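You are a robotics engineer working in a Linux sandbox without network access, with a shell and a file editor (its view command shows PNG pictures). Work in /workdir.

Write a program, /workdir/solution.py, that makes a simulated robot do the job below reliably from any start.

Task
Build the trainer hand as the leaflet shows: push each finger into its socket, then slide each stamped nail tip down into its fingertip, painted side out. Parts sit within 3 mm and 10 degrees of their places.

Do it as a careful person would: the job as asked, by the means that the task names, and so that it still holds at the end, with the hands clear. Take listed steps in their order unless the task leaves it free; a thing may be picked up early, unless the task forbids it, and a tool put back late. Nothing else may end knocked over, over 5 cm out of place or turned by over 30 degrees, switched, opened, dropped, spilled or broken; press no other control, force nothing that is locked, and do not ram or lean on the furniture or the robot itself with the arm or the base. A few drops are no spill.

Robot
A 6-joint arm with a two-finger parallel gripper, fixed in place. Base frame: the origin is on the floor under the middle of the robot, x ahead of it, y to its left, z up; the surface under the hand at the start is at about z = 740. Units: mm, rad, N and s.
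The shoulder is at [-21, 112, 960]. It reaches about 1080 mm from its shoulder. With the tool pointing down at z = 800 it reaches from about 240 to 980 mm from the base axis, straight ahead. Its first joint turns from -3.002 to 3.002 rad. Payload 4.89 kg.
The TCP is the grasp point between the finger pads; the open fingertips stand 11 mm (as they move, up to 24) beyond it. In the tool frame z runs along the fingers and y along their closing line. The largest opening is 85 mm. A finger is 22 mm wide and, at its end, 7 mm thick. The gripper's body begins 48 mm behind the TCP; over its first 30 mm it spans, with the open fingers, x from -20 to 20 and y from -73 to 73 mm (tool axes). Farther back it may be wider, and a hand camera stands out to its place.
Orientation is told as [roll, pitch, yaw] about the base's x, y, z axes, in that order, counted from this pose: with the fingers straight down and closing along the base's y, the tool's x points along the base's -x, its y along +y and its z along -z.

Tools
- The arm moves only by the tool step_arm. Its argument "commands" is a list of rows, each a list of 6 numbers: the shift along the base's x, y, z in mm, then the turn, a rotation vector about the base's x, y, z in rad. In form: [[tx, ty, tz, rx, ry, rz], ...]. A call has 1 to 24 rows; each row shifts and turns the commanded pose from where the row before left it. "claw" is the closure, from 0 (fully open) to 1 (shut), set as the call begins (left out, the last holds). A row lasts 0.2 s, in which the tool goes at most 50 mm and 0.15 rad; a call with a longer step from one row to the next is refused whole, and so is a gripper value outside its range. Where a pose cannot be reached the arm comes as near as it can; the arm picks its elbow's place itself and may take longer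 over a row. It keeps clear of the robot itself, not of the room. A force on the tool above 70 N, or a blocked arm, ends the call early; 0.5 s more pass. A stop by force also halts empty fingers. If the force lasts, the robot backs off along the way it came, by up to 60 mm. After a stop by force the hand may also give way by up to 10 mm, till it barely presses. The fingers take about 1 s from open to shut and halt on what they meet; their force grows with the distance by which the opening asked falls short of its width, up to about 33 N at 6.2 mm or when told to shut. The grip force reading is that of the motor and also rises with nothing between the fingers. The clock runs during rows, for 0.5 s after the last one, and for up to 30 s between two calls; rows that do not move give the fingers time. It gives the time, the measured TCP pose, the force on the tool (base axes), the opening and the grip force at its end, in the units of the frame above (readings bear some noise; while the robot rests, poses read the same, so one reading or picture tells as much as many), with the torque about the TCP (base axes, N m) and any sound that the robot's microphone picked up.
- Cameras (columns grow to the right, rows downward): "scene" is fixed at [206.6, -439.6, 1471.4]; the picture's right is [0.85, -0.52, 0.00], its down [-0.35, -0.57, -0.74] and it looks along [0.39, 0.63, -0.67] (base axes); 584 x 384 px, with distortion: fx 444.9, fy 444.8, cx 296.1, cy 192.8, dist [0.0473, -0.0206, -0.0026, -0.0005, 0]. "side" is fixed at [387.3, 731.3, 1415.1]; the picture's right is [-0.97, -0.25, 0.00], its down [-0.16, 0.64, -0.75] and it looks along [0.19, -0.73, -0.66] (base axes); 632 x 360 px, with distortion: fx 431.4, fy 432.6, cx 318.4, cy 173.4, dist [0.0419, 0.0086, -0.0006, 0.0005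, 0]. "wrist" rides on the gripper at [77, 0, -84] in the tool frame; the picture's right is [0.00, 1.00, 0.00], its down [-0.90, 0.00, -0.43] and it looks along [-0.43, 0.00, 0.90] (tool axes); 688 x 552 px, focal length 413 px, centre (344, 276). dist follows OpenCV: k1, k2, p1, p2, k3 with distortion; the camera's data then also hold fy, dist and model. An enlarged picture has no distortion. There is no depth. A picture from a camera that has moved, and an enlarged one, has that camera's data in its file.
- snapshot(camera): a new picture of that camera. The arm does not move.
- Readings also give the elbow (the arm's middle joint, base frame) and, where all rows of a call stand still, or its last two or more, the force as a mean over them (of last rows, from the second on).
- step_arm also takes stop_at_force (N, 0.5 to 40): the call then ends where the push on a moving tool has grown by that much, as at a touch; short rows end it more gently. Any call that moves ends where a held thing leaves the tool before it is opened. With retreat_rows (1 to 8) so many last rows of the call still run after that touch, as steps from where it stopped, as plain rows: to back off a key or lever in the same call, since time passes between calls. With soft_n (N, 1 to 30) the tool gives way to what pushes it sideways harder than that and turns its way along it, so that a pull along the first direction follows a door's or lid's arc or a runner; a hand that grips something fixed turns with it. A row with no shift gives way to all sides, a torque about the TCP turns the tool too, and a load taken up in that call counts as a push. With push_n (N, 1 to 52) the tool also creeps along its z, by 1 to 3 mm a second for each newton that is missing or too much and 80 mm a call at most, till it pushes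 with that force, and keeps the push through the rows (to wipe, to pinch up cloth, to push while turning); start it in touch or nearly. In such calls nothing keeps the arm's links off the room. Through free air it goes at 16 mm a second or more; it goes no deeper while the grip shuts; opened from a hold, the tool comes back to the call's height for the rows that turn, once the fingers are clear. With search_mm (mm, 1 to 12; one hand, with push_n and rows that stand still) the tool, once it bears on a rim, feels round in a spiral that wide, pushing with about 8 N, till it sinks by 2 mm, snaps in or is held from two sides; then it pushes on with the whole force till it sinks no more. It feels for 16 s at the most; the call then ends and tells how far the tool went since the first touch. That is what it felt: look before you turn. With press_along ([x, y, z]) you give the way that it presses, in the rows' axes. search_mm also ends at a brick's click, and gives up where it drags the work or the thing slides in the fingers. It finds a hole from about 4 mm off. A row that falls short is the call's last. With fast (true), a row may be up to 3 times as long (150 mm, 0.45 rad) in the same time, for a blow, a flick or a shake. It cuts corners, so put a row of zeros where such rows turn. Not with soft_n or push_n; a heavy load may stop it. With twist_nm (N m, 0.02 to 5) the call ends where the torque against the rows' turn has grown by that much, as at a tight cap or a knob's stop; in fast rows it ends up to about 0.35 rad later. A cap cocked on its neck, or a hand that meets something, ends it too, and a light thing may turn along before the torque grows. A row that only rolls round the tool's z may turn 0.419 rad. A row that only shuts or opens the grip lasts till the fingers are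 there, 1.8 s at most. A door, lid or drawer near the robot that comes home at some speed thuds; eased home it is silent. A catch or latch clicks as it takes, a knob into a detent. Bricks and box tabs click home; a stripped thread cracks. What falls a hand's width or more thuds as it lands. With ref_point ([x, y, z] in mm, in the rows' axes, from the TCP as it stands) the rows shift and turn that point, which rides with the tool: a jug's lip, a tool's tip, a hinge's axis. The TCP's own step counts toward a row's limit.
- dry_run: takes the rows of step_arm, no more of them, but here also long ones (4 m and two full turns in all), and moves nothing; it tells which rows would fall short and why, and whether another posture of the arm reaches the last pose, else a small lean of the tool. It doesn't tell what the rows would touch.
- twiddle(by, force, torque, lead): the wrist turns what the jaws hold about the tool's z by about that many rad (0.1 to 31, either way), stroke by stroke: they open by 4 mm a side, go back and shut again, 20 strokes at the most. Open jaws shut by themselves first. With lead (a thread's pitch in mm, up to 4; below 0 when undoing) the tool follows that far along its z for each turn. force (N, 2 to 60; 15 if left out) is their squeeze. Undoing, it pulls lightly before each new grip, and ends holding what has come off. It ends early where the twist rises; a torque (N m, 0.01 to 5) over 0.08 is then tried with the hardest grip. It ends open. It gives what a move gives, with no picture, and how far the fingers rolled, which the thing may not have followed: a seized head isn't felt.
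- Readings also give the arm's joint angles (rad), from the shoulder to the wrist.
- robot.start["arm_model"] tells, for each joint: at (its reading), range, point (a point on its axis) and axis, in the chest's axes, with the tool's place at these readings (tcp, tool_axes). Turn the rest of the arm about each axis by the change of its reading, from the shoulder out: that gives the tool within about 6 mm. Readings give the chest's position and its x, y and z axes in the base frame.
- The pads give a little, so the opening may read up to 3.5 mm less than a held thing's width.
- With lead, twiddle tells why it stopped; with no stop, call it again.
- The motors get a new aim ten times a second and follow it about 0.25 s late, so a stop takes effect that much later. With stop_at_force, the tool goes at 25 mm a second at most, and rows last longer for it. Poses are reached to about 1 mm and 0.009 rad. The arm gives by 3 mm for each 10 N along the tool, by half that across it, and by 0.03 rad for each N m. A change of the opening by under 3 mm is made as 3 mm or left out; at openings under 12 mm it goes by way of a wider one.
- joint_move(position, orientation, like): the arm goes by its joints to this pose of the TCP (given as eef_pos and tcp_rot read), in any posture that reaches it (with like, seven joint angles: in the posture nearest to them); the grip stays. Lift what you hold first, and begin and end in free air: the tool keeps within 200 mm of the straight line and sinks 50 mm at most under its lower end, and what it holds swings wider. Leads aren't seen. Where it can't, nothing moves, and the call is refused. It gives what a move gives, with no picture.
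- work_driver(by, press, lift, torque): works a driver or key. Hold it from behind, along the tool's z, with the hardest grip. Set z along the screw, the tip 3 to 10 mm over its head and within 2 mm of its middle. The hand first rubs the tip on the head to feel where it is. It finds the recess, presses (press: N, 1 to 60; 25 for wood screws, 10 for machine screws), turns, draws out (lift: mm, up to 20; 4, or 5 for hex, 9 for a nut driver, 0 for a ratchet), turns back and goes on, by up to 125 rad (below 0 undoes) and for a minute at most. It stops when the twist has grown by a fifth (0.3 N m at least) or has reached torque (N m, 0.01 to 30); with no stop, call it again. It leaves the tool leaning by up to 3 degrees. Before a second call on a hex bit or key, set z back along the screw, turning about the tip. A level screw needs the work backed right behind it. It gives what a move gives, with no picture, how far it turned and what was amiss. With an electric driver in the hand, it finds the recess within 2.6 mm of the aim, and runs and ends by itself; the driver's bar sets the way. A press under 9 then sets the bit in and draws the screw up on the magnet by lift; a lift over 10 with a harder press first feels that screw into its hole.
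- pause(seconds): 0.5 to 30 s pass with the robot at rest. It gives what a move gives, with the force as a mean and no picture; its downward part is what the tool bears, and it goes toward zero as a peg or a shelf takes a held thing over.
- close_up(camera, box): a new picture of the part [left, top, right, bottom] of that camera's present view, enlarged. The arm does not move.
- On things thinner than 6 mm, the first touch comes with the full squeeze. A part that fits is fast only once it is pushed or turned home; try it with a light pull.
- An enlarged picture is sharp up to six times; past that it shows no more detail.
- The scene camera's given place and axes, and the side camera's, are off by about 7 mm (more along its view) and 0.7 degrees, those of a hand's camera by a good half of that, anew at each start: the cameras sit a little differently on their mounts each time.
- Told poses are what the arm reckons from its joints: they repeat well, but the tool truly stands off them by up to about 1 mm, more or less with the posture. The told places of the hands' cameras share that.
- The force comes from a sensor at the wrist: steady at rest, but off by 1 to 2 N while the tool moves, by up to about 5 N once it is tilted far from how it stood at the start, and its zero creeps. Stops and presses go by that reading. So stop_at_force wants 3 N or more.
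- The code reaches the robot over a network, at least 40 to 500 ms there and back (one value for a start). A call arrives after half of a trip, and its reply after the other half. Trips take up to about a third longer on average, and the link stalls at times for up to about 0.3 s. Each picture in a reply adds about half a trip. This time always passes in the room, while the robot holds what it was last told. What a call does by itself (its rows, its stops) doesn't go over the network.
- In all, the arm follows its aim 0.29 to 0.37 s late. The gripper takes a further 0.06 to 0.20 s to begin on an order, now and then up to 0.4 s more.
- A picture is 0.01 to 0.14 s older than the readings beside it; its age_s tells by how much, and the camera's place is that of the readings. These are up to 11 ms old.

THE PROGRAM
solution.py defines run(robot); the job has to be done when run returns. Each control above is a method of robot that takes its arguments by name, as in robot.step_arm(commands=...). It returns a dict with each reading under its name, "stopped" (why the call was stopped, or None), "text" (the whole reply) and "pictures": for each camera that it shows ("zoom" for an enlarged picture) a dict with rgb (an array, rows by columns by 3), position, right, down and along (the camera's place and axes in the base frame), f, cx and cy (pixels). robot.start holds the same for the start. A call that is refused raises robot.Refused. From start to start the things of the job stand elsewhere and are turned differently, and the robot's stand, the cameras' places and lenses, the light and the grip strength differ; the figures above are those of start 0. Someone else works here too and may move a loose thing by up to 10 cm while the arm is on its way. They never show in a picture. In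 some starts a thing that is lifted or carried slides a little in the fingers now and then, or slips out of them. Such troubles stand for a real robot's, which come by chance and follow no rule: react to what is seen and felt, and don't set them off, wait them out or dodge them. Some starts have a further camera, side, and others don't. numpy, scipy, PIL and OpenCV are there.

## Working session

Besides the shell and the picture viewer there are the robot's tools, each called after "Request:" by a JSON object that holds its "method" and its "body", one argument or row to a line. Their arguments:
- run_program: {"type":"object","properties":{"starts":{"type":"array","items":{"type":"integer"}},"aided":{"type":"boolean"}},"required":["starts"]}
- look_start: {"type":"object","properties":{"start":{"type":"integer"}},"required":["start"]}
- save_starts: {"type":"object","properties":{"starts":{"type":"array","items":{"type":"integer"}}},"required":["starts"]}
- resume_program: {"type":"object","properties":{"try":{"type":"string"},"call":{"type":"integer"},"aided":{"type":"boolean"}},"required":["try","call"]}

Start 0 reads:
clock: 0.0
eef_pos: [283.4, 327.6, 1068.6]
tcp_rot: [0.002, 0.0, 0.0]
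wrist_force: [0.0, 0.0, 0.0]
ft_torque: [0.0, 0.0, 0.0]
opening: 85.2
grasp_force: 0.1
joint angles: [0.627, -0.272, 0.0, 1.995, 1.723, 1.571, 0.627]
elbow: [-36.9, -62.0, 1369.0]
chest position: [-0.0, 0.0, 959.9]
chest axes: [[1.0, 0.0, 0.0], [0.0, 1.0, 0.0], [0.0, 0.0, 1.0]]
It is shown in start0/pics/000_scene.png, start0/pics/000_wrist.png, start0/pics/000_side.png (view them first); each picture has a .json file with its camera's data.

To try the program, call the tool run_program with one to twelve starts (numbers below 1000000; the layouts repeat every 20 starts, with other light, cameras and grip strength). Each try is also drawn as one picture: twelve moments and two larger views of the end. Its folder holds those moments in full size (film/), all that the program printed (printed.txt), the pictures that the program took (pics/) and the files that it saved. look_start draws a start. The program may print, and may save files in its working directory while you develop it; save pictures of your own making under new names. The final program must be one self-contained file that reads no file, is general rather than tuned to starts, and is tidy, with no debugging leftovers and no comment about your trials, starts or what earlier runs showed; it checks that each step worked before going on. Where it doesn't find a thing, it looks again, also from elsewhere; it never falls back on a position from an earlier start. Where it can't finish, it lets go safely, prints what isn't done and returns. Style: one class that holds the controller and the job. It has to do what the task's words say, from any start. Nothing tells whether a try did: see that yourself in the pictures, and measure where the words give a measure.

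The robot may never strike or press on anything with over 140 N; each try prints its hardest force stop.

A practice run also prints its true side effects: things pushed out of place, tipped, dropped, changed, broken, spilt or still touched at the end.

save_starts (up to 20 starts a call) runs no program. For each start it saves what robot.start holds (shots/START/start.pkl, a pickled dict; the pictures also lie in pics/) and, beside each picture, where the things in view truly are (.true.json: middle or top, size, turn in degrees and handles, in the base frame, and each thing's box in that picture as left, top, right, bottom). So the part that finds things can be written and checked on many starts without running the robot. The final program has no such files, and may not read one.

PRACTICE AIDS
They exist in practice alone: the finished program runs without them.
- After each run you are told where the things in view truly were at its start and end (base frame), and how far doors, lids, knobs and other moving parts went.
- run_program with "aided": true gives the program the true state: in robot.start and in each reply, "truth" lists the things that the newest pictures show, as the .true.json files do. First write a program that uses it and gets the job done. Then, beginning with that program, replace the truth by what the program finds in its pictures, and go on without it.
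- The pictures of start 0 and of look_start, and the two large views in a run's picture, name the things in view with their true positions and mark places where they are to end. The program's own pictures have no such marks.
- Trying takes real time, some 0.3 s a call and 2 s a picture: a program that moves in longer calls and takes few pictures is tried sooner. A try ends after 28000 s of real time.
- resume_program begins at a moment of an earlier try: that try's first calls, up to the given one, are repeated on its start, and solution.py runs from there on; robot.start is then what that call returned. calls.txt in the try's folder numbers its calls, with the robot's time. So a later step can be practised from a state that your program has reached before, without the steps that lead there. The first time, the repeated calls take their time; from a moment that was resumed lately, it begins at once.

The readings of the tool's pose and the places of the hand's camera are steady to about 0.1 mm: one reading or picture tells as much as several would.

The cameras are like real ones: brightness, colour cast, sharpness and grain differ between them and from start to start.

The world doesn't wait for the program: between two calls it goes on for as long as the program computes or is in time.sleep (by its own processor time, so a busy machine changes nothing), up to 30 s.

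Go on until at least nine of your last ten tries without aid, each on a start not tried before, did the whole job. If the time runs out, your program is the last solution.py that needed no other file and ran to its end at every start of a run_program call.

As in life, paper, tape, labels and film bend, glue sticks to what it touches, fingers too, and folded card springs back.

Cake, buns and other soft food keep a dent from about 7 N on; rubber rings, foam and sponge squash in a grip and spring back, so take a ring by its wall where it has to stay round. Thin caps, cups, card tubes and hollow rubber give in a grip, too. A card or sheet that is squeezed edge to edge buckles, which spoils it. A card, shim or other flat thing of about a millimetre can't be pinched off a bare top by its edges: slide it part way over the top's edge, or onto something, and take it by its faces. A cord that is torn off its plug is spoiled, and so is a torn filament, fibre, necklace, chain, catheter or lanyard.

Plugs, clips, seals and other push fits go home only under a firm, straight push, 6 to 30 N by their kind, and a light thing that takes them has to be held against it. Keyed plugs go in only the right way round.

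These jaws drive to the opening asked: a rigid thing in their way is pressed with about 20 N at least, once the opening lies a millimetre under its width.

```bash
cd /workdir; ls -laR . | head -50; cat start0/pics/*.json; nproc; free -g; python3 -c "import numpy, scipy, cv2, PIL; print(numpy.__version__, scipy.__version__, cv2.__version__, PIL.__version__)"
```

```text
.:
total 16
drwxr-xr-x  4 agent agent 4096 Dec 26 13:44 .
drwxr-xr-x 22 root  root  4096 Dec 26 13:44 ..
drwxr-xr-x  2 agent agent 4096 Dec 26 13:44 pics
drwxr-xr-x  3 agent agent 4096 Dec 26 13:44 start0

./pics:
total 8
drwxr-xr-x 2 agent agent 4096 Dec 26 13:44 .
drwxr-xr-x 4 agent agent 4096 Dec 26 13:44 ..

./start0:
total 12
drwxr-xr-x 3 agent agent 4096 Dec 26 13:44 .
drwxr-xr-x 4 agent agent 4096 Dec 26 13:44 ..
drwxr-xr-x 2 agent agent 4096 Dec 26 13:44 pics

./start0/pics:
total 1172
drwxr-xr-x 2 agent agent   4096 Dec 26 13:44 .
drwxr-xr-x 3 agent agent   4096 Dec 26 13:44 ..
-rw-r--r-- 1 agent agent    277 Jan  1  1970 000_scene.json
-rw-r--r-- 1 agent agent 372467 Jan  1  1970 000_scene.png
-rw-r--r-- 1 agent agent    274 Jan  1  1970 000_side.json
-rw-r--r-- 1 agent agent 320493 Jan  1  1970 000_side.png
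-rw-r--r-- 1 agent agent    192 Jan  1  1970 000_wrist.json
-rw-r--r-- 1 agent agent 482309 Jan  1  1970 000_wrist.png
{"position": [206.6, -439.6, 1471.4], "right": [0.8521, -0.5233, 0.0], "down": [-0.3529, -0.5747, -0.7384], "along": [0.3864, 0.6292, -0.6744], "f": 444.9, "cx": 296.1, "cy": 192.8, "fy": 444.8, "dist": [0.0473, -0.0206, -0.0026, -0.0005, 0], "model": "radial", "age_s": 0.048}{"position": [387.3, 731.3, 1415.1], "right": [-0.9689, -0.2475, 0.0], "down": [-0.1625, 0.6359, -0.7544], "along": [0.1867, -0.731, -0.6564], "f": 431.4, "cx": 318.4, "cy": 173.4, "fy": 432.6, "dist": [0.0419, 0.0086, -0.0006, 0.0005, 0], "model": "radial", "age_s": 0.041}{"position": [205.7, 327.9, 1152.9], "right": [0.0008, 1.0, 0.0002], "down": [0.9018, -0.0008, 0.432], "along": [0.432, -0.0001, -0.9018], "f": 413.0, "cx": 344.0, "cy": 276.0, "age_s": 0.022}2
               total        used        free      shared  buff/cache   available
Mem:               3           0           3           0           0           3
Swap:              0           0           0
2.3.5 1.16.1 4.12.0 12.3.0
```

View /workdir/start0/pics/000_scene.png

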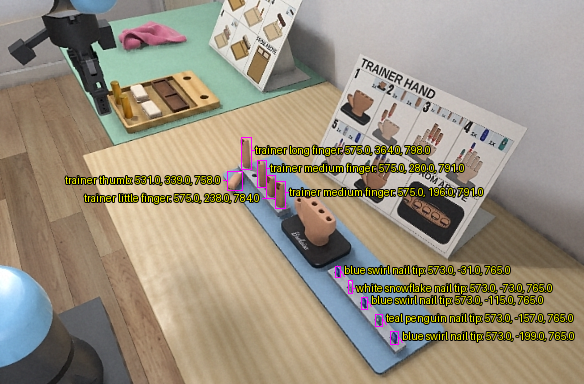

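View /workdir/start0/pics/000_wrist.png

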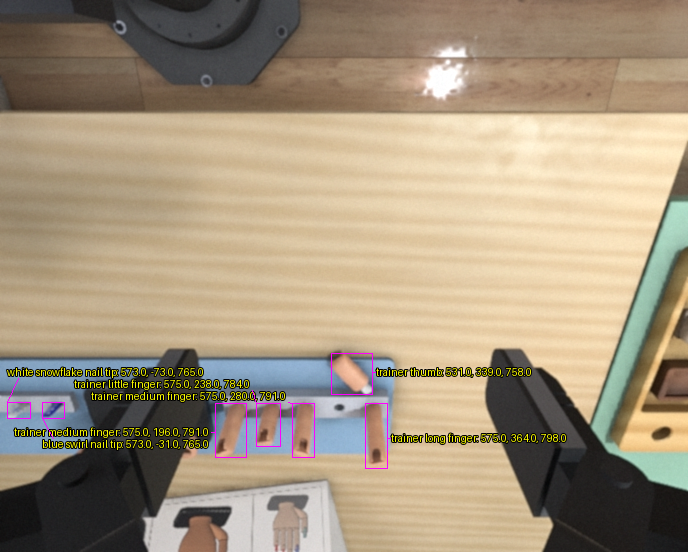

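View /workdir/start0/pics/000_side.png

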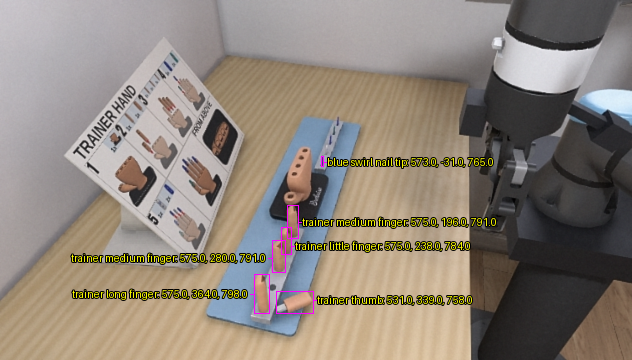

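Request:
{"method": "save_starts", "body": {
  "starts": [0,1,2,3,4,5,6,7,8,9,10,11,12,13,14,15,16,17,18,19]
}}

```text
shots/0: start.pkl, pics/000_scene.true.json, pics/000_wrist.true.json, pics/000_side.true.json
shots/1: start.pkl, pics/000_scene.true.json, pics/000_wrist.true.json, pics/000_side.true.json
shots/2: start.pkl, pics/000_scene.true.json, pics/000_wrist.true.json, pics/000_side.true.json
shots/3: start.pkl, pics/000_scene.true.json, pics/000_wrist.true.json, pics/000_side.true.json
shots/4: start.pkl, pics/000_scene.true.json, pics/000_wrist.true.json, pics/000_side.true.json
shots/5: start.pkl, pics/000_scene.true.json, pics/000_wrist.true.json, pics/000_side.true.json
shots/6: start.pkl, pics/000_scene.true.json, pics/000_wrist.true.json, pics/000_side.true.json
shots/7: start.pkl, pics/000_scene.true.json, pics/000_wrist.true.json, pics/000_side.true.json
shots/8: start.pkl, pics/000_scene.true.json, pics/000_wrist.true.json, pics/000_side.true.json
shots/9: start.pkl, pics/000_scene.true.json, pics/000_wrist.true.json, pics/000_side.true.json
shots/10: start.pkl, pics/000_scene.true.json, pics/000_wrist.true.json, pics/000_side.true.json
shots/11: start.pkl, pics/000_scene.true.json, pics/000_wrist.true.json, pics/000_side.true.json
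shots/12: start.pkl, pics/000_scene.true.json, pics/000_wrist.true.json, pics/000_side.true.json
shots/13: start.pkl, pics/000_scene.true.json, pics/000_wrist.true.json, pics/000_side.true.json
shots/14: start.pkl, pics/000_scene.true.json, pics/000_wrist.true.json, pics/000_side.true.json
shots/15: start.pkl, pics/000_scene.true.json, pics/000_wrist.true.json, pics/000_side.true.json
shots/16: start.pkl, pics/000_scene.true.json, pics/000_wrist.true.json, pics/000_side.true.json
shots/17: start.pkl, pics/000_scene.true.json, pics/000_wrist.true.json, pics/000_side.true.json
shots/18: start.pkl, pics/000_scene.true.json, pics/000_wrist.true.json, pics/000_side.true.json
shots/19: start.pkl, pics/000_scene.true.json, pics/000_wrist.true.json, pics/000_side.true.json
```

Request:
{"method": "look_start", "body": {
  "start": 1
}}

```text
clock: 0.0
eef_pos: [525.7, -243.1, 1116.9]
tcp_rot: [-0.002, 0.0, 0.0]
wrist_force: [0.0, 0.0, 0.0]
ft_torque: [0.0, 0.0, 0.0]
opening: 85.1
grasp_force: 0.1
joint angles: [-0.738, 0.04, 0.0, 1.597, 1.637, 1.573, -0.738]
elbow: [77.0, -6.1, 1385.1]
chest position: [-0.1, -0.0, 960.0]
chest axes: [[1.0, 0.0004, 0.0], [-0.0004, 1.0, 0.0], [0.0, 0.0, 1.0]]
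pictures: runs/002_start1/pics/000_scene.png, runs/002_start1/pics/000_wrist.png, runs/002_start1/pics/000_side.png
```

```bash
cd /workdir; ls shots/0 shots/0/pics; python3 -c "
import json
for c in ['scene','wrist','side']:
    print(c); 
    d=json.load(open(f'shots/0/pics/000_{c}.true.json'))
    print(json.dumps(d)[:5000])
import pickle
s=pickle.load(open('shots/0/start.pkl','rb'))
for k,v in s.items():
    if k!='pictures': print(k,':',v)
for k,v in s['pictures'].items(): print(k,{a:(b if a!='rgb' else b.shape) for a,b in v.items()})
"; ls shots/*/pics/*.png | wc -l
```

```text
shots/0:
pics
start.pkl

shots/0/pics:
000_scene.json
000_scene.png
000_scene.true.json
000_side.json
000_side.png
000_side.true.json
000_wrist.json
000_wrist.png
000_wrist.true.json
scene
{"time_s": 0.0, "things": [{"name": "trainer long finger", "centre": [575.0, 364.0, 798.0], "size": [20.0, 17.0, 100.0], "yaw": -76.0, "tilt": 0, "foot_top_z": [748.0, 848.0], "box": [241, 137, 251, 169]}, {"name": "trainer thumb", "centre": [531.0, 339.0, 758.0], "size": [23.0, 20.0, 62.0], "yaw": -51.0, "tilt": 90, "foot_top_z": [748.0, 768.0], "box": [227, 171, 242, 190]}, {"name": "trainer medium finger", "centre": [575.0, 280.0, 791.0], "size": [20.0, 17.0, 86.0], "yaw": -112.0, "tilt": 0, "foot_top_z": [748.0, 834.0], "box": [257, 160, 266, 187]}, {"name": "trainer little finger", "centre": [575.0, 238.0, 784.0], "size": [19.0, 16.0, 72.0], "yaw": -82.0, "tilt": 0, "foot_top_z": [748.0, 820.0], "box": [266, 175, 275, 198]}, {"name": "trainer medium finger", "centre": [575.0, 196.0, 791.0], "size": [20.0, 17.0, 86.0], "yaw": -65.0, "tilt": 0, "foot_top_z": [748.0, 834.0], "box": [275, 181, 285, 208]}, {"name": "blue swirl nail tip", "centre": [573.0, -31.0, 765.0], "size": [13.0, 3.0, 34.0], "yaw":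 -90.0, "tilt": 2, "foot_top_z": [748.0, 782.0], "box": [335, 266, 340, 277]}, {"name": "white snowflake nail tip", "centre": [573.0, -73.0, 765.0], "size": [13.0, 3.0, 34.0], "yaw": -90.0, "tilt": 2, "foot_top_z": [748.0, 782.0], "box": [348, 280, 352, 293]}, {"name": "blue swirl nail tip", "centre": [573.0, -115.0, 765.0], "size": [13.0, 3.0, 34.0], "yaw": -90.0, "tilt": 2, "foot_top_z": [748.0, 782.0], "box": [361, 297, 367, 309]}, {"name": "teal penguin nail tip", "centre": [573.0, -157.0, 765.0], "size": [13.0, 3.0, 34.0], "yaw": -90.0, "tilt": 2, "foot_top_z": [748.0, 782.0], "box": [375, 314, 382, 326]}, {"name": "blue swirl nail tip", "centre": [573.0, -199.0, 765.0], "size": [13.0, 3.0, 34.0], "yaw": -90.0, "tilt": 2, "foot_top_z": [748.0, 782.0], "box": [390, 331, 398, 344]}]}
wrist
{"time_s": 0.0, "things": [{"name": "trainer long finger", "centre": [575.0, 364.0, 798.0], "size": [20.0, 17.0, 100.0], "yaw": -76.0, "tilt": 0, "foot_top_z": [748.0, 848.0], "box": [365, 403, 387, 468]}, {"name": "trainer thumb", "centre": [531.0, 339.0, 758.0], "size": [23.0, 20.0, 62.0], "yaw": -51.0, "tilt": 90, "foot_top_z": [748.0, 768.0], "box": [331, 353, 372, 394]}, {"name": "trainer medium finger", "centre": [575.0, 280.0, 791.0], "size": [20.0, 17.0, 86.0], "yaw": -112.0, "tilt": 0, "foot_top_z": [748.0, 834.0], "box": [292, 403, 314, 457]}, {"name": "trainer little finger", "centre": [575.0, 238.0, 784.0], "size": [19.0, 16.0, 72.0], "yaw": -82.0, "tilt": 0, "foot_top_z": [748.0, 820.0], "box": [256, 403, 280, 446]}, {"name": "trainer medium finger", "centre": [575.0, 196.0, 791.0], "size": [20.0, 17.0, 86.0], "yaw": -65.0, "tilt": 0, "foot_top_z": [748.0, 834.0], "box": [215, 403, 246, 457]}, {"name": "blue swirl nail tip", "centre": [573.0, -31.0, 765.0], "size": [13.0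, 3.0, 34.0], "yaw": -90.0, "tilt": 2, "foot_top_z": [748.0, 782.0], "box": [42, 402, 64, 418]}, {"name": "white snowflake nail tip", "centre": [573.0, -73.0, 765.0], "size": [13.0, 3.0, 34.0], "yaw": -90.0, "tilt": 2, "foot_top_z": [748.0, 782.0], "box": [7, 402, 30, 418]}, {"name": "blue swirl nail tip", "centre": [573.0, -115.0, 765.0], "size": [13.0, 3.0, 34.0], "yaw": -90.0, "tilt": 2, "foot_top_z": [748.0, 782.0]}, {"name": "teal penguin nail tip", "centre": [573.0, -157.0, 765.0], "size": [13.0, 3.0, 34.0], "yaw": -90.0, "tilt": 2, "foot_top_z": [748.0, 782.0]}, {"name": "blue swirl nail tip", "centre": [573.0, -199.0, 765.0], "size": [13.0, 3.0, 34.0], "yaw": -90.0, "tilt": 2, "foot_top_z": [748.0, 782.0]}]}
side
{"time_s": 0.0, "things": [{"name": "trainer long finger", "centre": [575.0, 364.0, 798.0], "size": [20.0, 17.0, 100.0], "yaw": -76.0, "tilt": 0, "foot_top_z": [748.0, 848.0], "box": [254, 274, 269, 313]}, {"name": "trainer thumb", "centre": [531.0, 339.0, 758.0], "size": [23.0, 20.0, 62.0], "yaw": -51.0, "tilt": 90, "foot_top_z": [748.0, 768.0], "box": [276, 291, 313, 313]}, {"name": "trainer medium finger", "centre": [575.0, 280.0, 791.0], "size": [20.0, 17.0, 86.0], "yaw": -112.0, "tilt": 0, "foot_top_z": [748.0, 834.0], "box": [272, 240, 285, 272]}, {"name": "trainer little finger", "centre": [575.0, 238.0, 784.0], "size": [19.0, 16.0, 72.0], "yaw": -82.0, "tilt": 0, "foot_top_z": [748.0, 820.0], "box": [281, 227, 291, 254]}, {"name": "trainer medium finger", "centre": [575.0, 196.0, 791.0], "size": [20.0, 17.0, 86.0], "yaw": -65.0, "tilt": 0, "foot_top_z": [748.0, 834.0], "box": [287, 205, 298, 238]}, {"name": "blue swirl nail tip", "centre": [573.0, -31.0, 765.0], "size": [13.0, 3.0, 34.0], "yaw": -90.0, "tilt": 2, "foot_top_z": [748.0, 782.0], "box":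 [321, 156, 323, 166]}, {"name": "white snowflake nail tip", "centre": [573.0, -73.0, 765.0], "size": [13.0, 3.0, 34.0], "yaw": -90.0, "tilt": 2, "foot_top_z": [748.0, 782.0]}, {"name": "blue swirl nail tip", "centre": [573.0, -115.0, 765.0], "size": [13.0, 3.0, 34.0], "yaw": -90.0, "tilt": 2, "foot_top_z": [748.0, 782.0]}, {"name": "teal penguin nail tip", "centre": [573.0, -157.0, 765.0], "size": [13.0, 3.0, 34.0], "yaw": -90.0, "tilt": 2, "foot_top_z": [748.0, 782.0]}, {"name": "blue swirl nail tip", "centre": [573.0, -199.0, 765.0], "size": [13.0, 3.0, 34.0], "yaw": -90.0, "tilt": 2, "foot_top_z": [748.0, 782.0]}]}
stopped : None
text : clock: 0.0
eef_pos: [283.4, 327.6, 1068.6]
tcp_rot: [0.002, 0.0, 0.0]
wrist_force: [0.0, 0.0, 0.0]
ft_torque: [0.0, 0.0, 0.0]
opening: 85.2
grasp_force: 0.1
joint angles: [0.627, -0.272, 0.0, 1.995, 1.723, 1.571, 0.627]
elbow: [-36.9, -62.0, 1369.0]
chest position: [-0.0, 0.0, 959.9]
chest axes: [[1.0, 0.0, 0.0], [0.0, 1.0, 0.0], [0.0, 0.0, 1.0]]
clock : 0.0
eef_pos : [283.4, 327.6, 1068.6]
tcp_rot : [0.002, 0.0, 0.0]
wrist_force : [0.0, 0.0, 0.0]
ft_torque : [0.0, 0.0, 0.0]
opening : 85.2
grasp_force : 0.1
joint angles : [0.627, -0.272, 0.0, 1.995, 1.723, 1.571, 0.627]
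elbow : [-36.9, -62.0, 1369.0]
chest position : [-0.0, 0.0, 959.9]
chest axes : [[1.0, 0.0, 0.0], [0.0, 1.0, 0.0], [0.0, 0.0, 1.0]]
arm_model : {'at': [0.6271, -0.27314, 0.0, 1.99491, 1.72334, 1.56992, 0.62727], 'range': [[-2.96706, 2.96706], [-1.65806, 1.95477], [0.0, 0.0], [0.03491, 2.86234], [-1.15192, 4.76475], [-2.96706, 2.96706], [-3.05433, 3.05433]], 'point': [[60.0, 0.0, 0.0], [-21.0, 111.7, 0.0], [-21.0, 111.7, 0.0], [-36.9, -61.6, 409.3], [276.9, 165.8, 350.3], [202.4, 268.6, 350.3], [283.4, 327.5, 250.4]], 'axis': [[0.0, 0.0, 1.0], [-0.5867, 0.8098, 0.0], [0.0, 0.0, 0.0], [-0.5867, 0.8098, 0.0], [0.5867, -0.8098, 0.0], [-0.8098, -0.5867, -0.0016], [0.0008, 0.0016, -1.0]], 'slides': [False, False, False, False, False, False, False], 'tcp': [283.6, 327.7, 108.4], 'tool_axes': [[-1.0, 0.0002, -0.0008], [0.0002, 1.0, 0.0016], [0.0008, 0.0016, -1.0]]}
scene {'position': array([ 206.6, -439.6, 1471.4]), 'right': array([ 0.8521, -0.5233,  0.    ]), 'down': array([-0.3529, -0.5747, -0.7384]), 'along': array([ 0.3864,  0.6292, -0.6744]), 'f': 444.9, 'cx': 296.1, 'cy': 192.8, 'fy': 444.8, 'dist': array([ 0.0473, -0.0206, -0.0026, -0.0005,  0.    ]), 'model': 'radial', 'age_s': 0.048, 'rgb': (384, 584, 3)}
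wrist {'position': array([ 205.7,  327.9, 1152.9]), 'right': array([8.e-04, 1.e+00, 2.e-04]), 'down': array([ 9.018e-01, -8.000e-04,  4.320e-01]), 'along': array([ 4.320e-01, -1.000e-04, -9.018e-01]), 'f': 413.0, 'cx': 344.0, 'cy': 276.0, 'age_s': 0.022, 'rgb': (552, 688, 3)}
side {'position': array([ 387.3,  731.3, 1415.1]), 'right': array([-0.9689, -0.2475,  0.    ]), 'down': array([-0.1625,  0.6359, -0.7544]), 'along': array([ 0.1867, -0.731 , -0.6564]), 'f': 431.4, 'cx': 318.4, 'cy': 173.4, 'fy': 432.6, 'dist': array([ 0.0419,  0.0086, -0.0006,  0.0005,  0.    ]), 'model': 'radial', 'age_s': 0.041, 'rgb': (360, 632, 3)}
60
```

```bash
cd /workdir; mkdir -p w; python3 -c "
import pickle, cv2, numpy as np
for cam in ['scene','wrist']:
  for part in range(2):
    ims=[]
    for i in range(part*10,part*10+10):
        s=pickle.load(open(f'shots/{i}/start.pkl','rb'))
        im=s['pictures'][cam]['rgb'][:,:,::-1].copy()
        print(i,cam,im.shape, s['eef_pos'], s['tcp_rot'], list(s['pictures']))
        im=cv2.resize(im,(580,400),interpolation=cv2.INTER_AREA)
        cv2.putText(im,str(i),(5,25),0,1,(0,0,255),2)
        ims.append(im)
    ims+= [np.zeros_like(im)]*2
    cv2.imwrite(f'w/all_{cam}{part}.png',np.vstack([np.hstack(ims[r*3:r*3+3]) for r in range(4)]))
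"
```

```text
0 scene (384, 584, 3) [283.4, 327.6, 1068.6] [0.002, 0.0, 0.0] ['scene', 'wrist', 'side']
1 scene (384, 584, 3) [525.7, -243.1, 1116.9] [-0.002, 0.0, 0.0] ['scene', 'wrist', 'side']
2 scene (384, 584, 3) [424.3, 187.4, 1017.3] [0.0, 0.0, 0.0] ['scene', 'wrist', 'side']
3 scene (384, 584, 3) [596.0, 110.6, 1018.7] [0.0, 0.002, 0.0] ['scene', 'wrist', 'side']
4 scene (384, 584, 3) [553.9, 82.1, 1013.7] [0.0, 0.0, 0.0] ['scene', 'wrist', 'side']
5 scene (384, 584, 3) [409.6, -158.3, 1118.9] [0.0, 0.0, 0.002] ['scene', 'wrist', 'side']
6 scene (384, 584, 3) [597.1, -46.2, 1072.9] [0.0, 0.0, 0.0] ['scene', 'wrist', 'side']
7 scene (384, 584, 3) [521.9, -282.3, 1015.6] [0.0, 0.0, 0.0] ['scene', 'wrist', 'side']
8 scene (384, 584, 3) [554.2, 83.3, 1103.1] [0.0, 0.0, 0.0] ['scene', 'wrist', 'side']
9 scene (384, 584, 3) [556.9, 62.7, 1025.3] [0.002, 0.0, 0.0] ['scene', 'wrist', 'side']
10 scene (384, 584, 3) [346.4, 395.1, 1097.0] [0.002, -0.002, 0.0] ['scene', 'wrist', 'side']
11 scene (384, 584, 3) [456.3, 417.9, 1039.9] [0.0, 0.0, 0.0] ['scene', 'wrist', 'side']
12 scene (384, 584, 3) [480.2, 270.3, 1116.0] [0.0, -0.002, 0.0] ['scene', 'wrist', 'side']
13 scene (384, 584, 3) [457.5, -258.0, 1076.8] [0.002, 0.002, 0.002] ['scene', 'wrist', 'side']
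14 scene (384, 584, 3) [583.2, 142.3, 1023.6] [0.0, 0.0, 0.0] ['scene', 'wrist', 'side']
15 scene (384, 584, 3) [608.3, 146.2, 1086.7] [0.0, 0.0, 0.002] ['scene', 'wrist', 'side']
16 scene (384, 584, 3) [450.6, 380.3, 1020.6] [0.0, 0.0, 0.0] ['scene', 'wrist', 'side']
17 scene (384, 584, 3) [557.8, 56.5, 1033.7] [0.0, 0.0, 0.0] ['scene', 'wrist', 'side']
18 scene (384, 584, 3) [493.7, -343.7, 1017.2] [0.0, 0.0, 0.0] ['scene', 'wrist', 'side']
19 scene (384, 584, 3) [467.1, 204.5, 1082.5] [0.0, 0.0, 0.002] ['scene', 'wrist', 'side']
0 wrist (552, 688, 3) [283.4, 327.6, 1068.6] [0.002, 0.0, 0.0] ['scene', 'wrist', 'side']
1 wrist (552, 688, 3) [525.7, -243.1, 1116.9] [-0.002, 0.0, 0.0] ['scene', 'wrist', 'side']
2 wrist (552, 688, 3) [424.3, 187.4, 1017.3] [0.0, 0.0, 0.0] ['scene', 'wrist', 'side']
3 wrist (552, 688, 3) [596.0, 110.6, 1018.7] [0.0, 0.002, 0.0] ['scene', 'wrist', 'side']
4 wrist (552, 688, 3) [553.9, 82.1, 1013.7] [0.0, 0.0, 0.0] ['scene', 'wrist', 'side']
5 wrist (552, 688, 3) [409.6, -158.3, 1118.9] [0.0, 0.0, 0.002] ['scene', 'wrist', 'side']
6 wrist (552, 688, 3) [597.1, -46.2, 1072.9] [0.0, 0.0, 0.0] ['scene', 'wrist', 'side']
7 wrist (552, 688, 3) [521.9, -282.3, 1015.6] [0.0, 0.0, 0.0] ['scene', 'wrist', 'side']
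8 wrist (552, 688, 3) [554.2, 83.3, 1103.1] [0.0, 0.0, 0.0] ['scene', 'wrist', 'side']
9 wrist (552, 688, 3) [556.9, 62.7, 1025.3] [0.002, 0.0, 0.0] ['scene', 'wrist', 'side']
10 wrist (552, 688, 3) [346.4, 395.1, 1097.0] [0.002, -0.002, 0.0] ['scene', 'wrist', 'side']
11 wrist (552, 688, 3) [456.3, 417.9, 1039.9] [0.0, 0.0, 0.0] ['scene', 'wrist', 'side']
12 wrist (552, 688, 3) [480.2, 270.3, 1116.0] [0.0, -0.002, 0.0] ['scene', 'wrist', 'side']
13 wrist (552, 688, 3) [457.5, -258.0, 1076.8] [0.002, 0.002, 0.002] ['scene', 'wrist', 'side']
14 wrist (552, 688, 3) [583.2, 142.3, 1023.6] [0.0, 0.0, 0.0] ['scene', 'wrist', 'side']
15 wrist (552, 688, 3) [608.3, 146.2, 1086.7] [0.0, 0.0, 0.002] ['scene', 'wrist', 'side']
16 wrist (552, 688, 3) [450.6, 380.3, 1020.6] [0.0, 0.0, 0.0] ['scene', 'wrist', 'side']
17 wrist (552, 688, 3) [557.8, 56.5, 1033.7] [0.0, 0.0, 0.0] ['scene', 'wrist', 'side']
18 wrist (552, 688, 3) [493.7, -343.7, 1017.2] [0.0, 0.0, 0.0] ['scene', 'wrist', 'side']
19 wrist (552, 688, 3) [467.1, 204.5, 1082.5] [0.0, 0.0, 0.002] ['scene', 'wrist', 'side']
```

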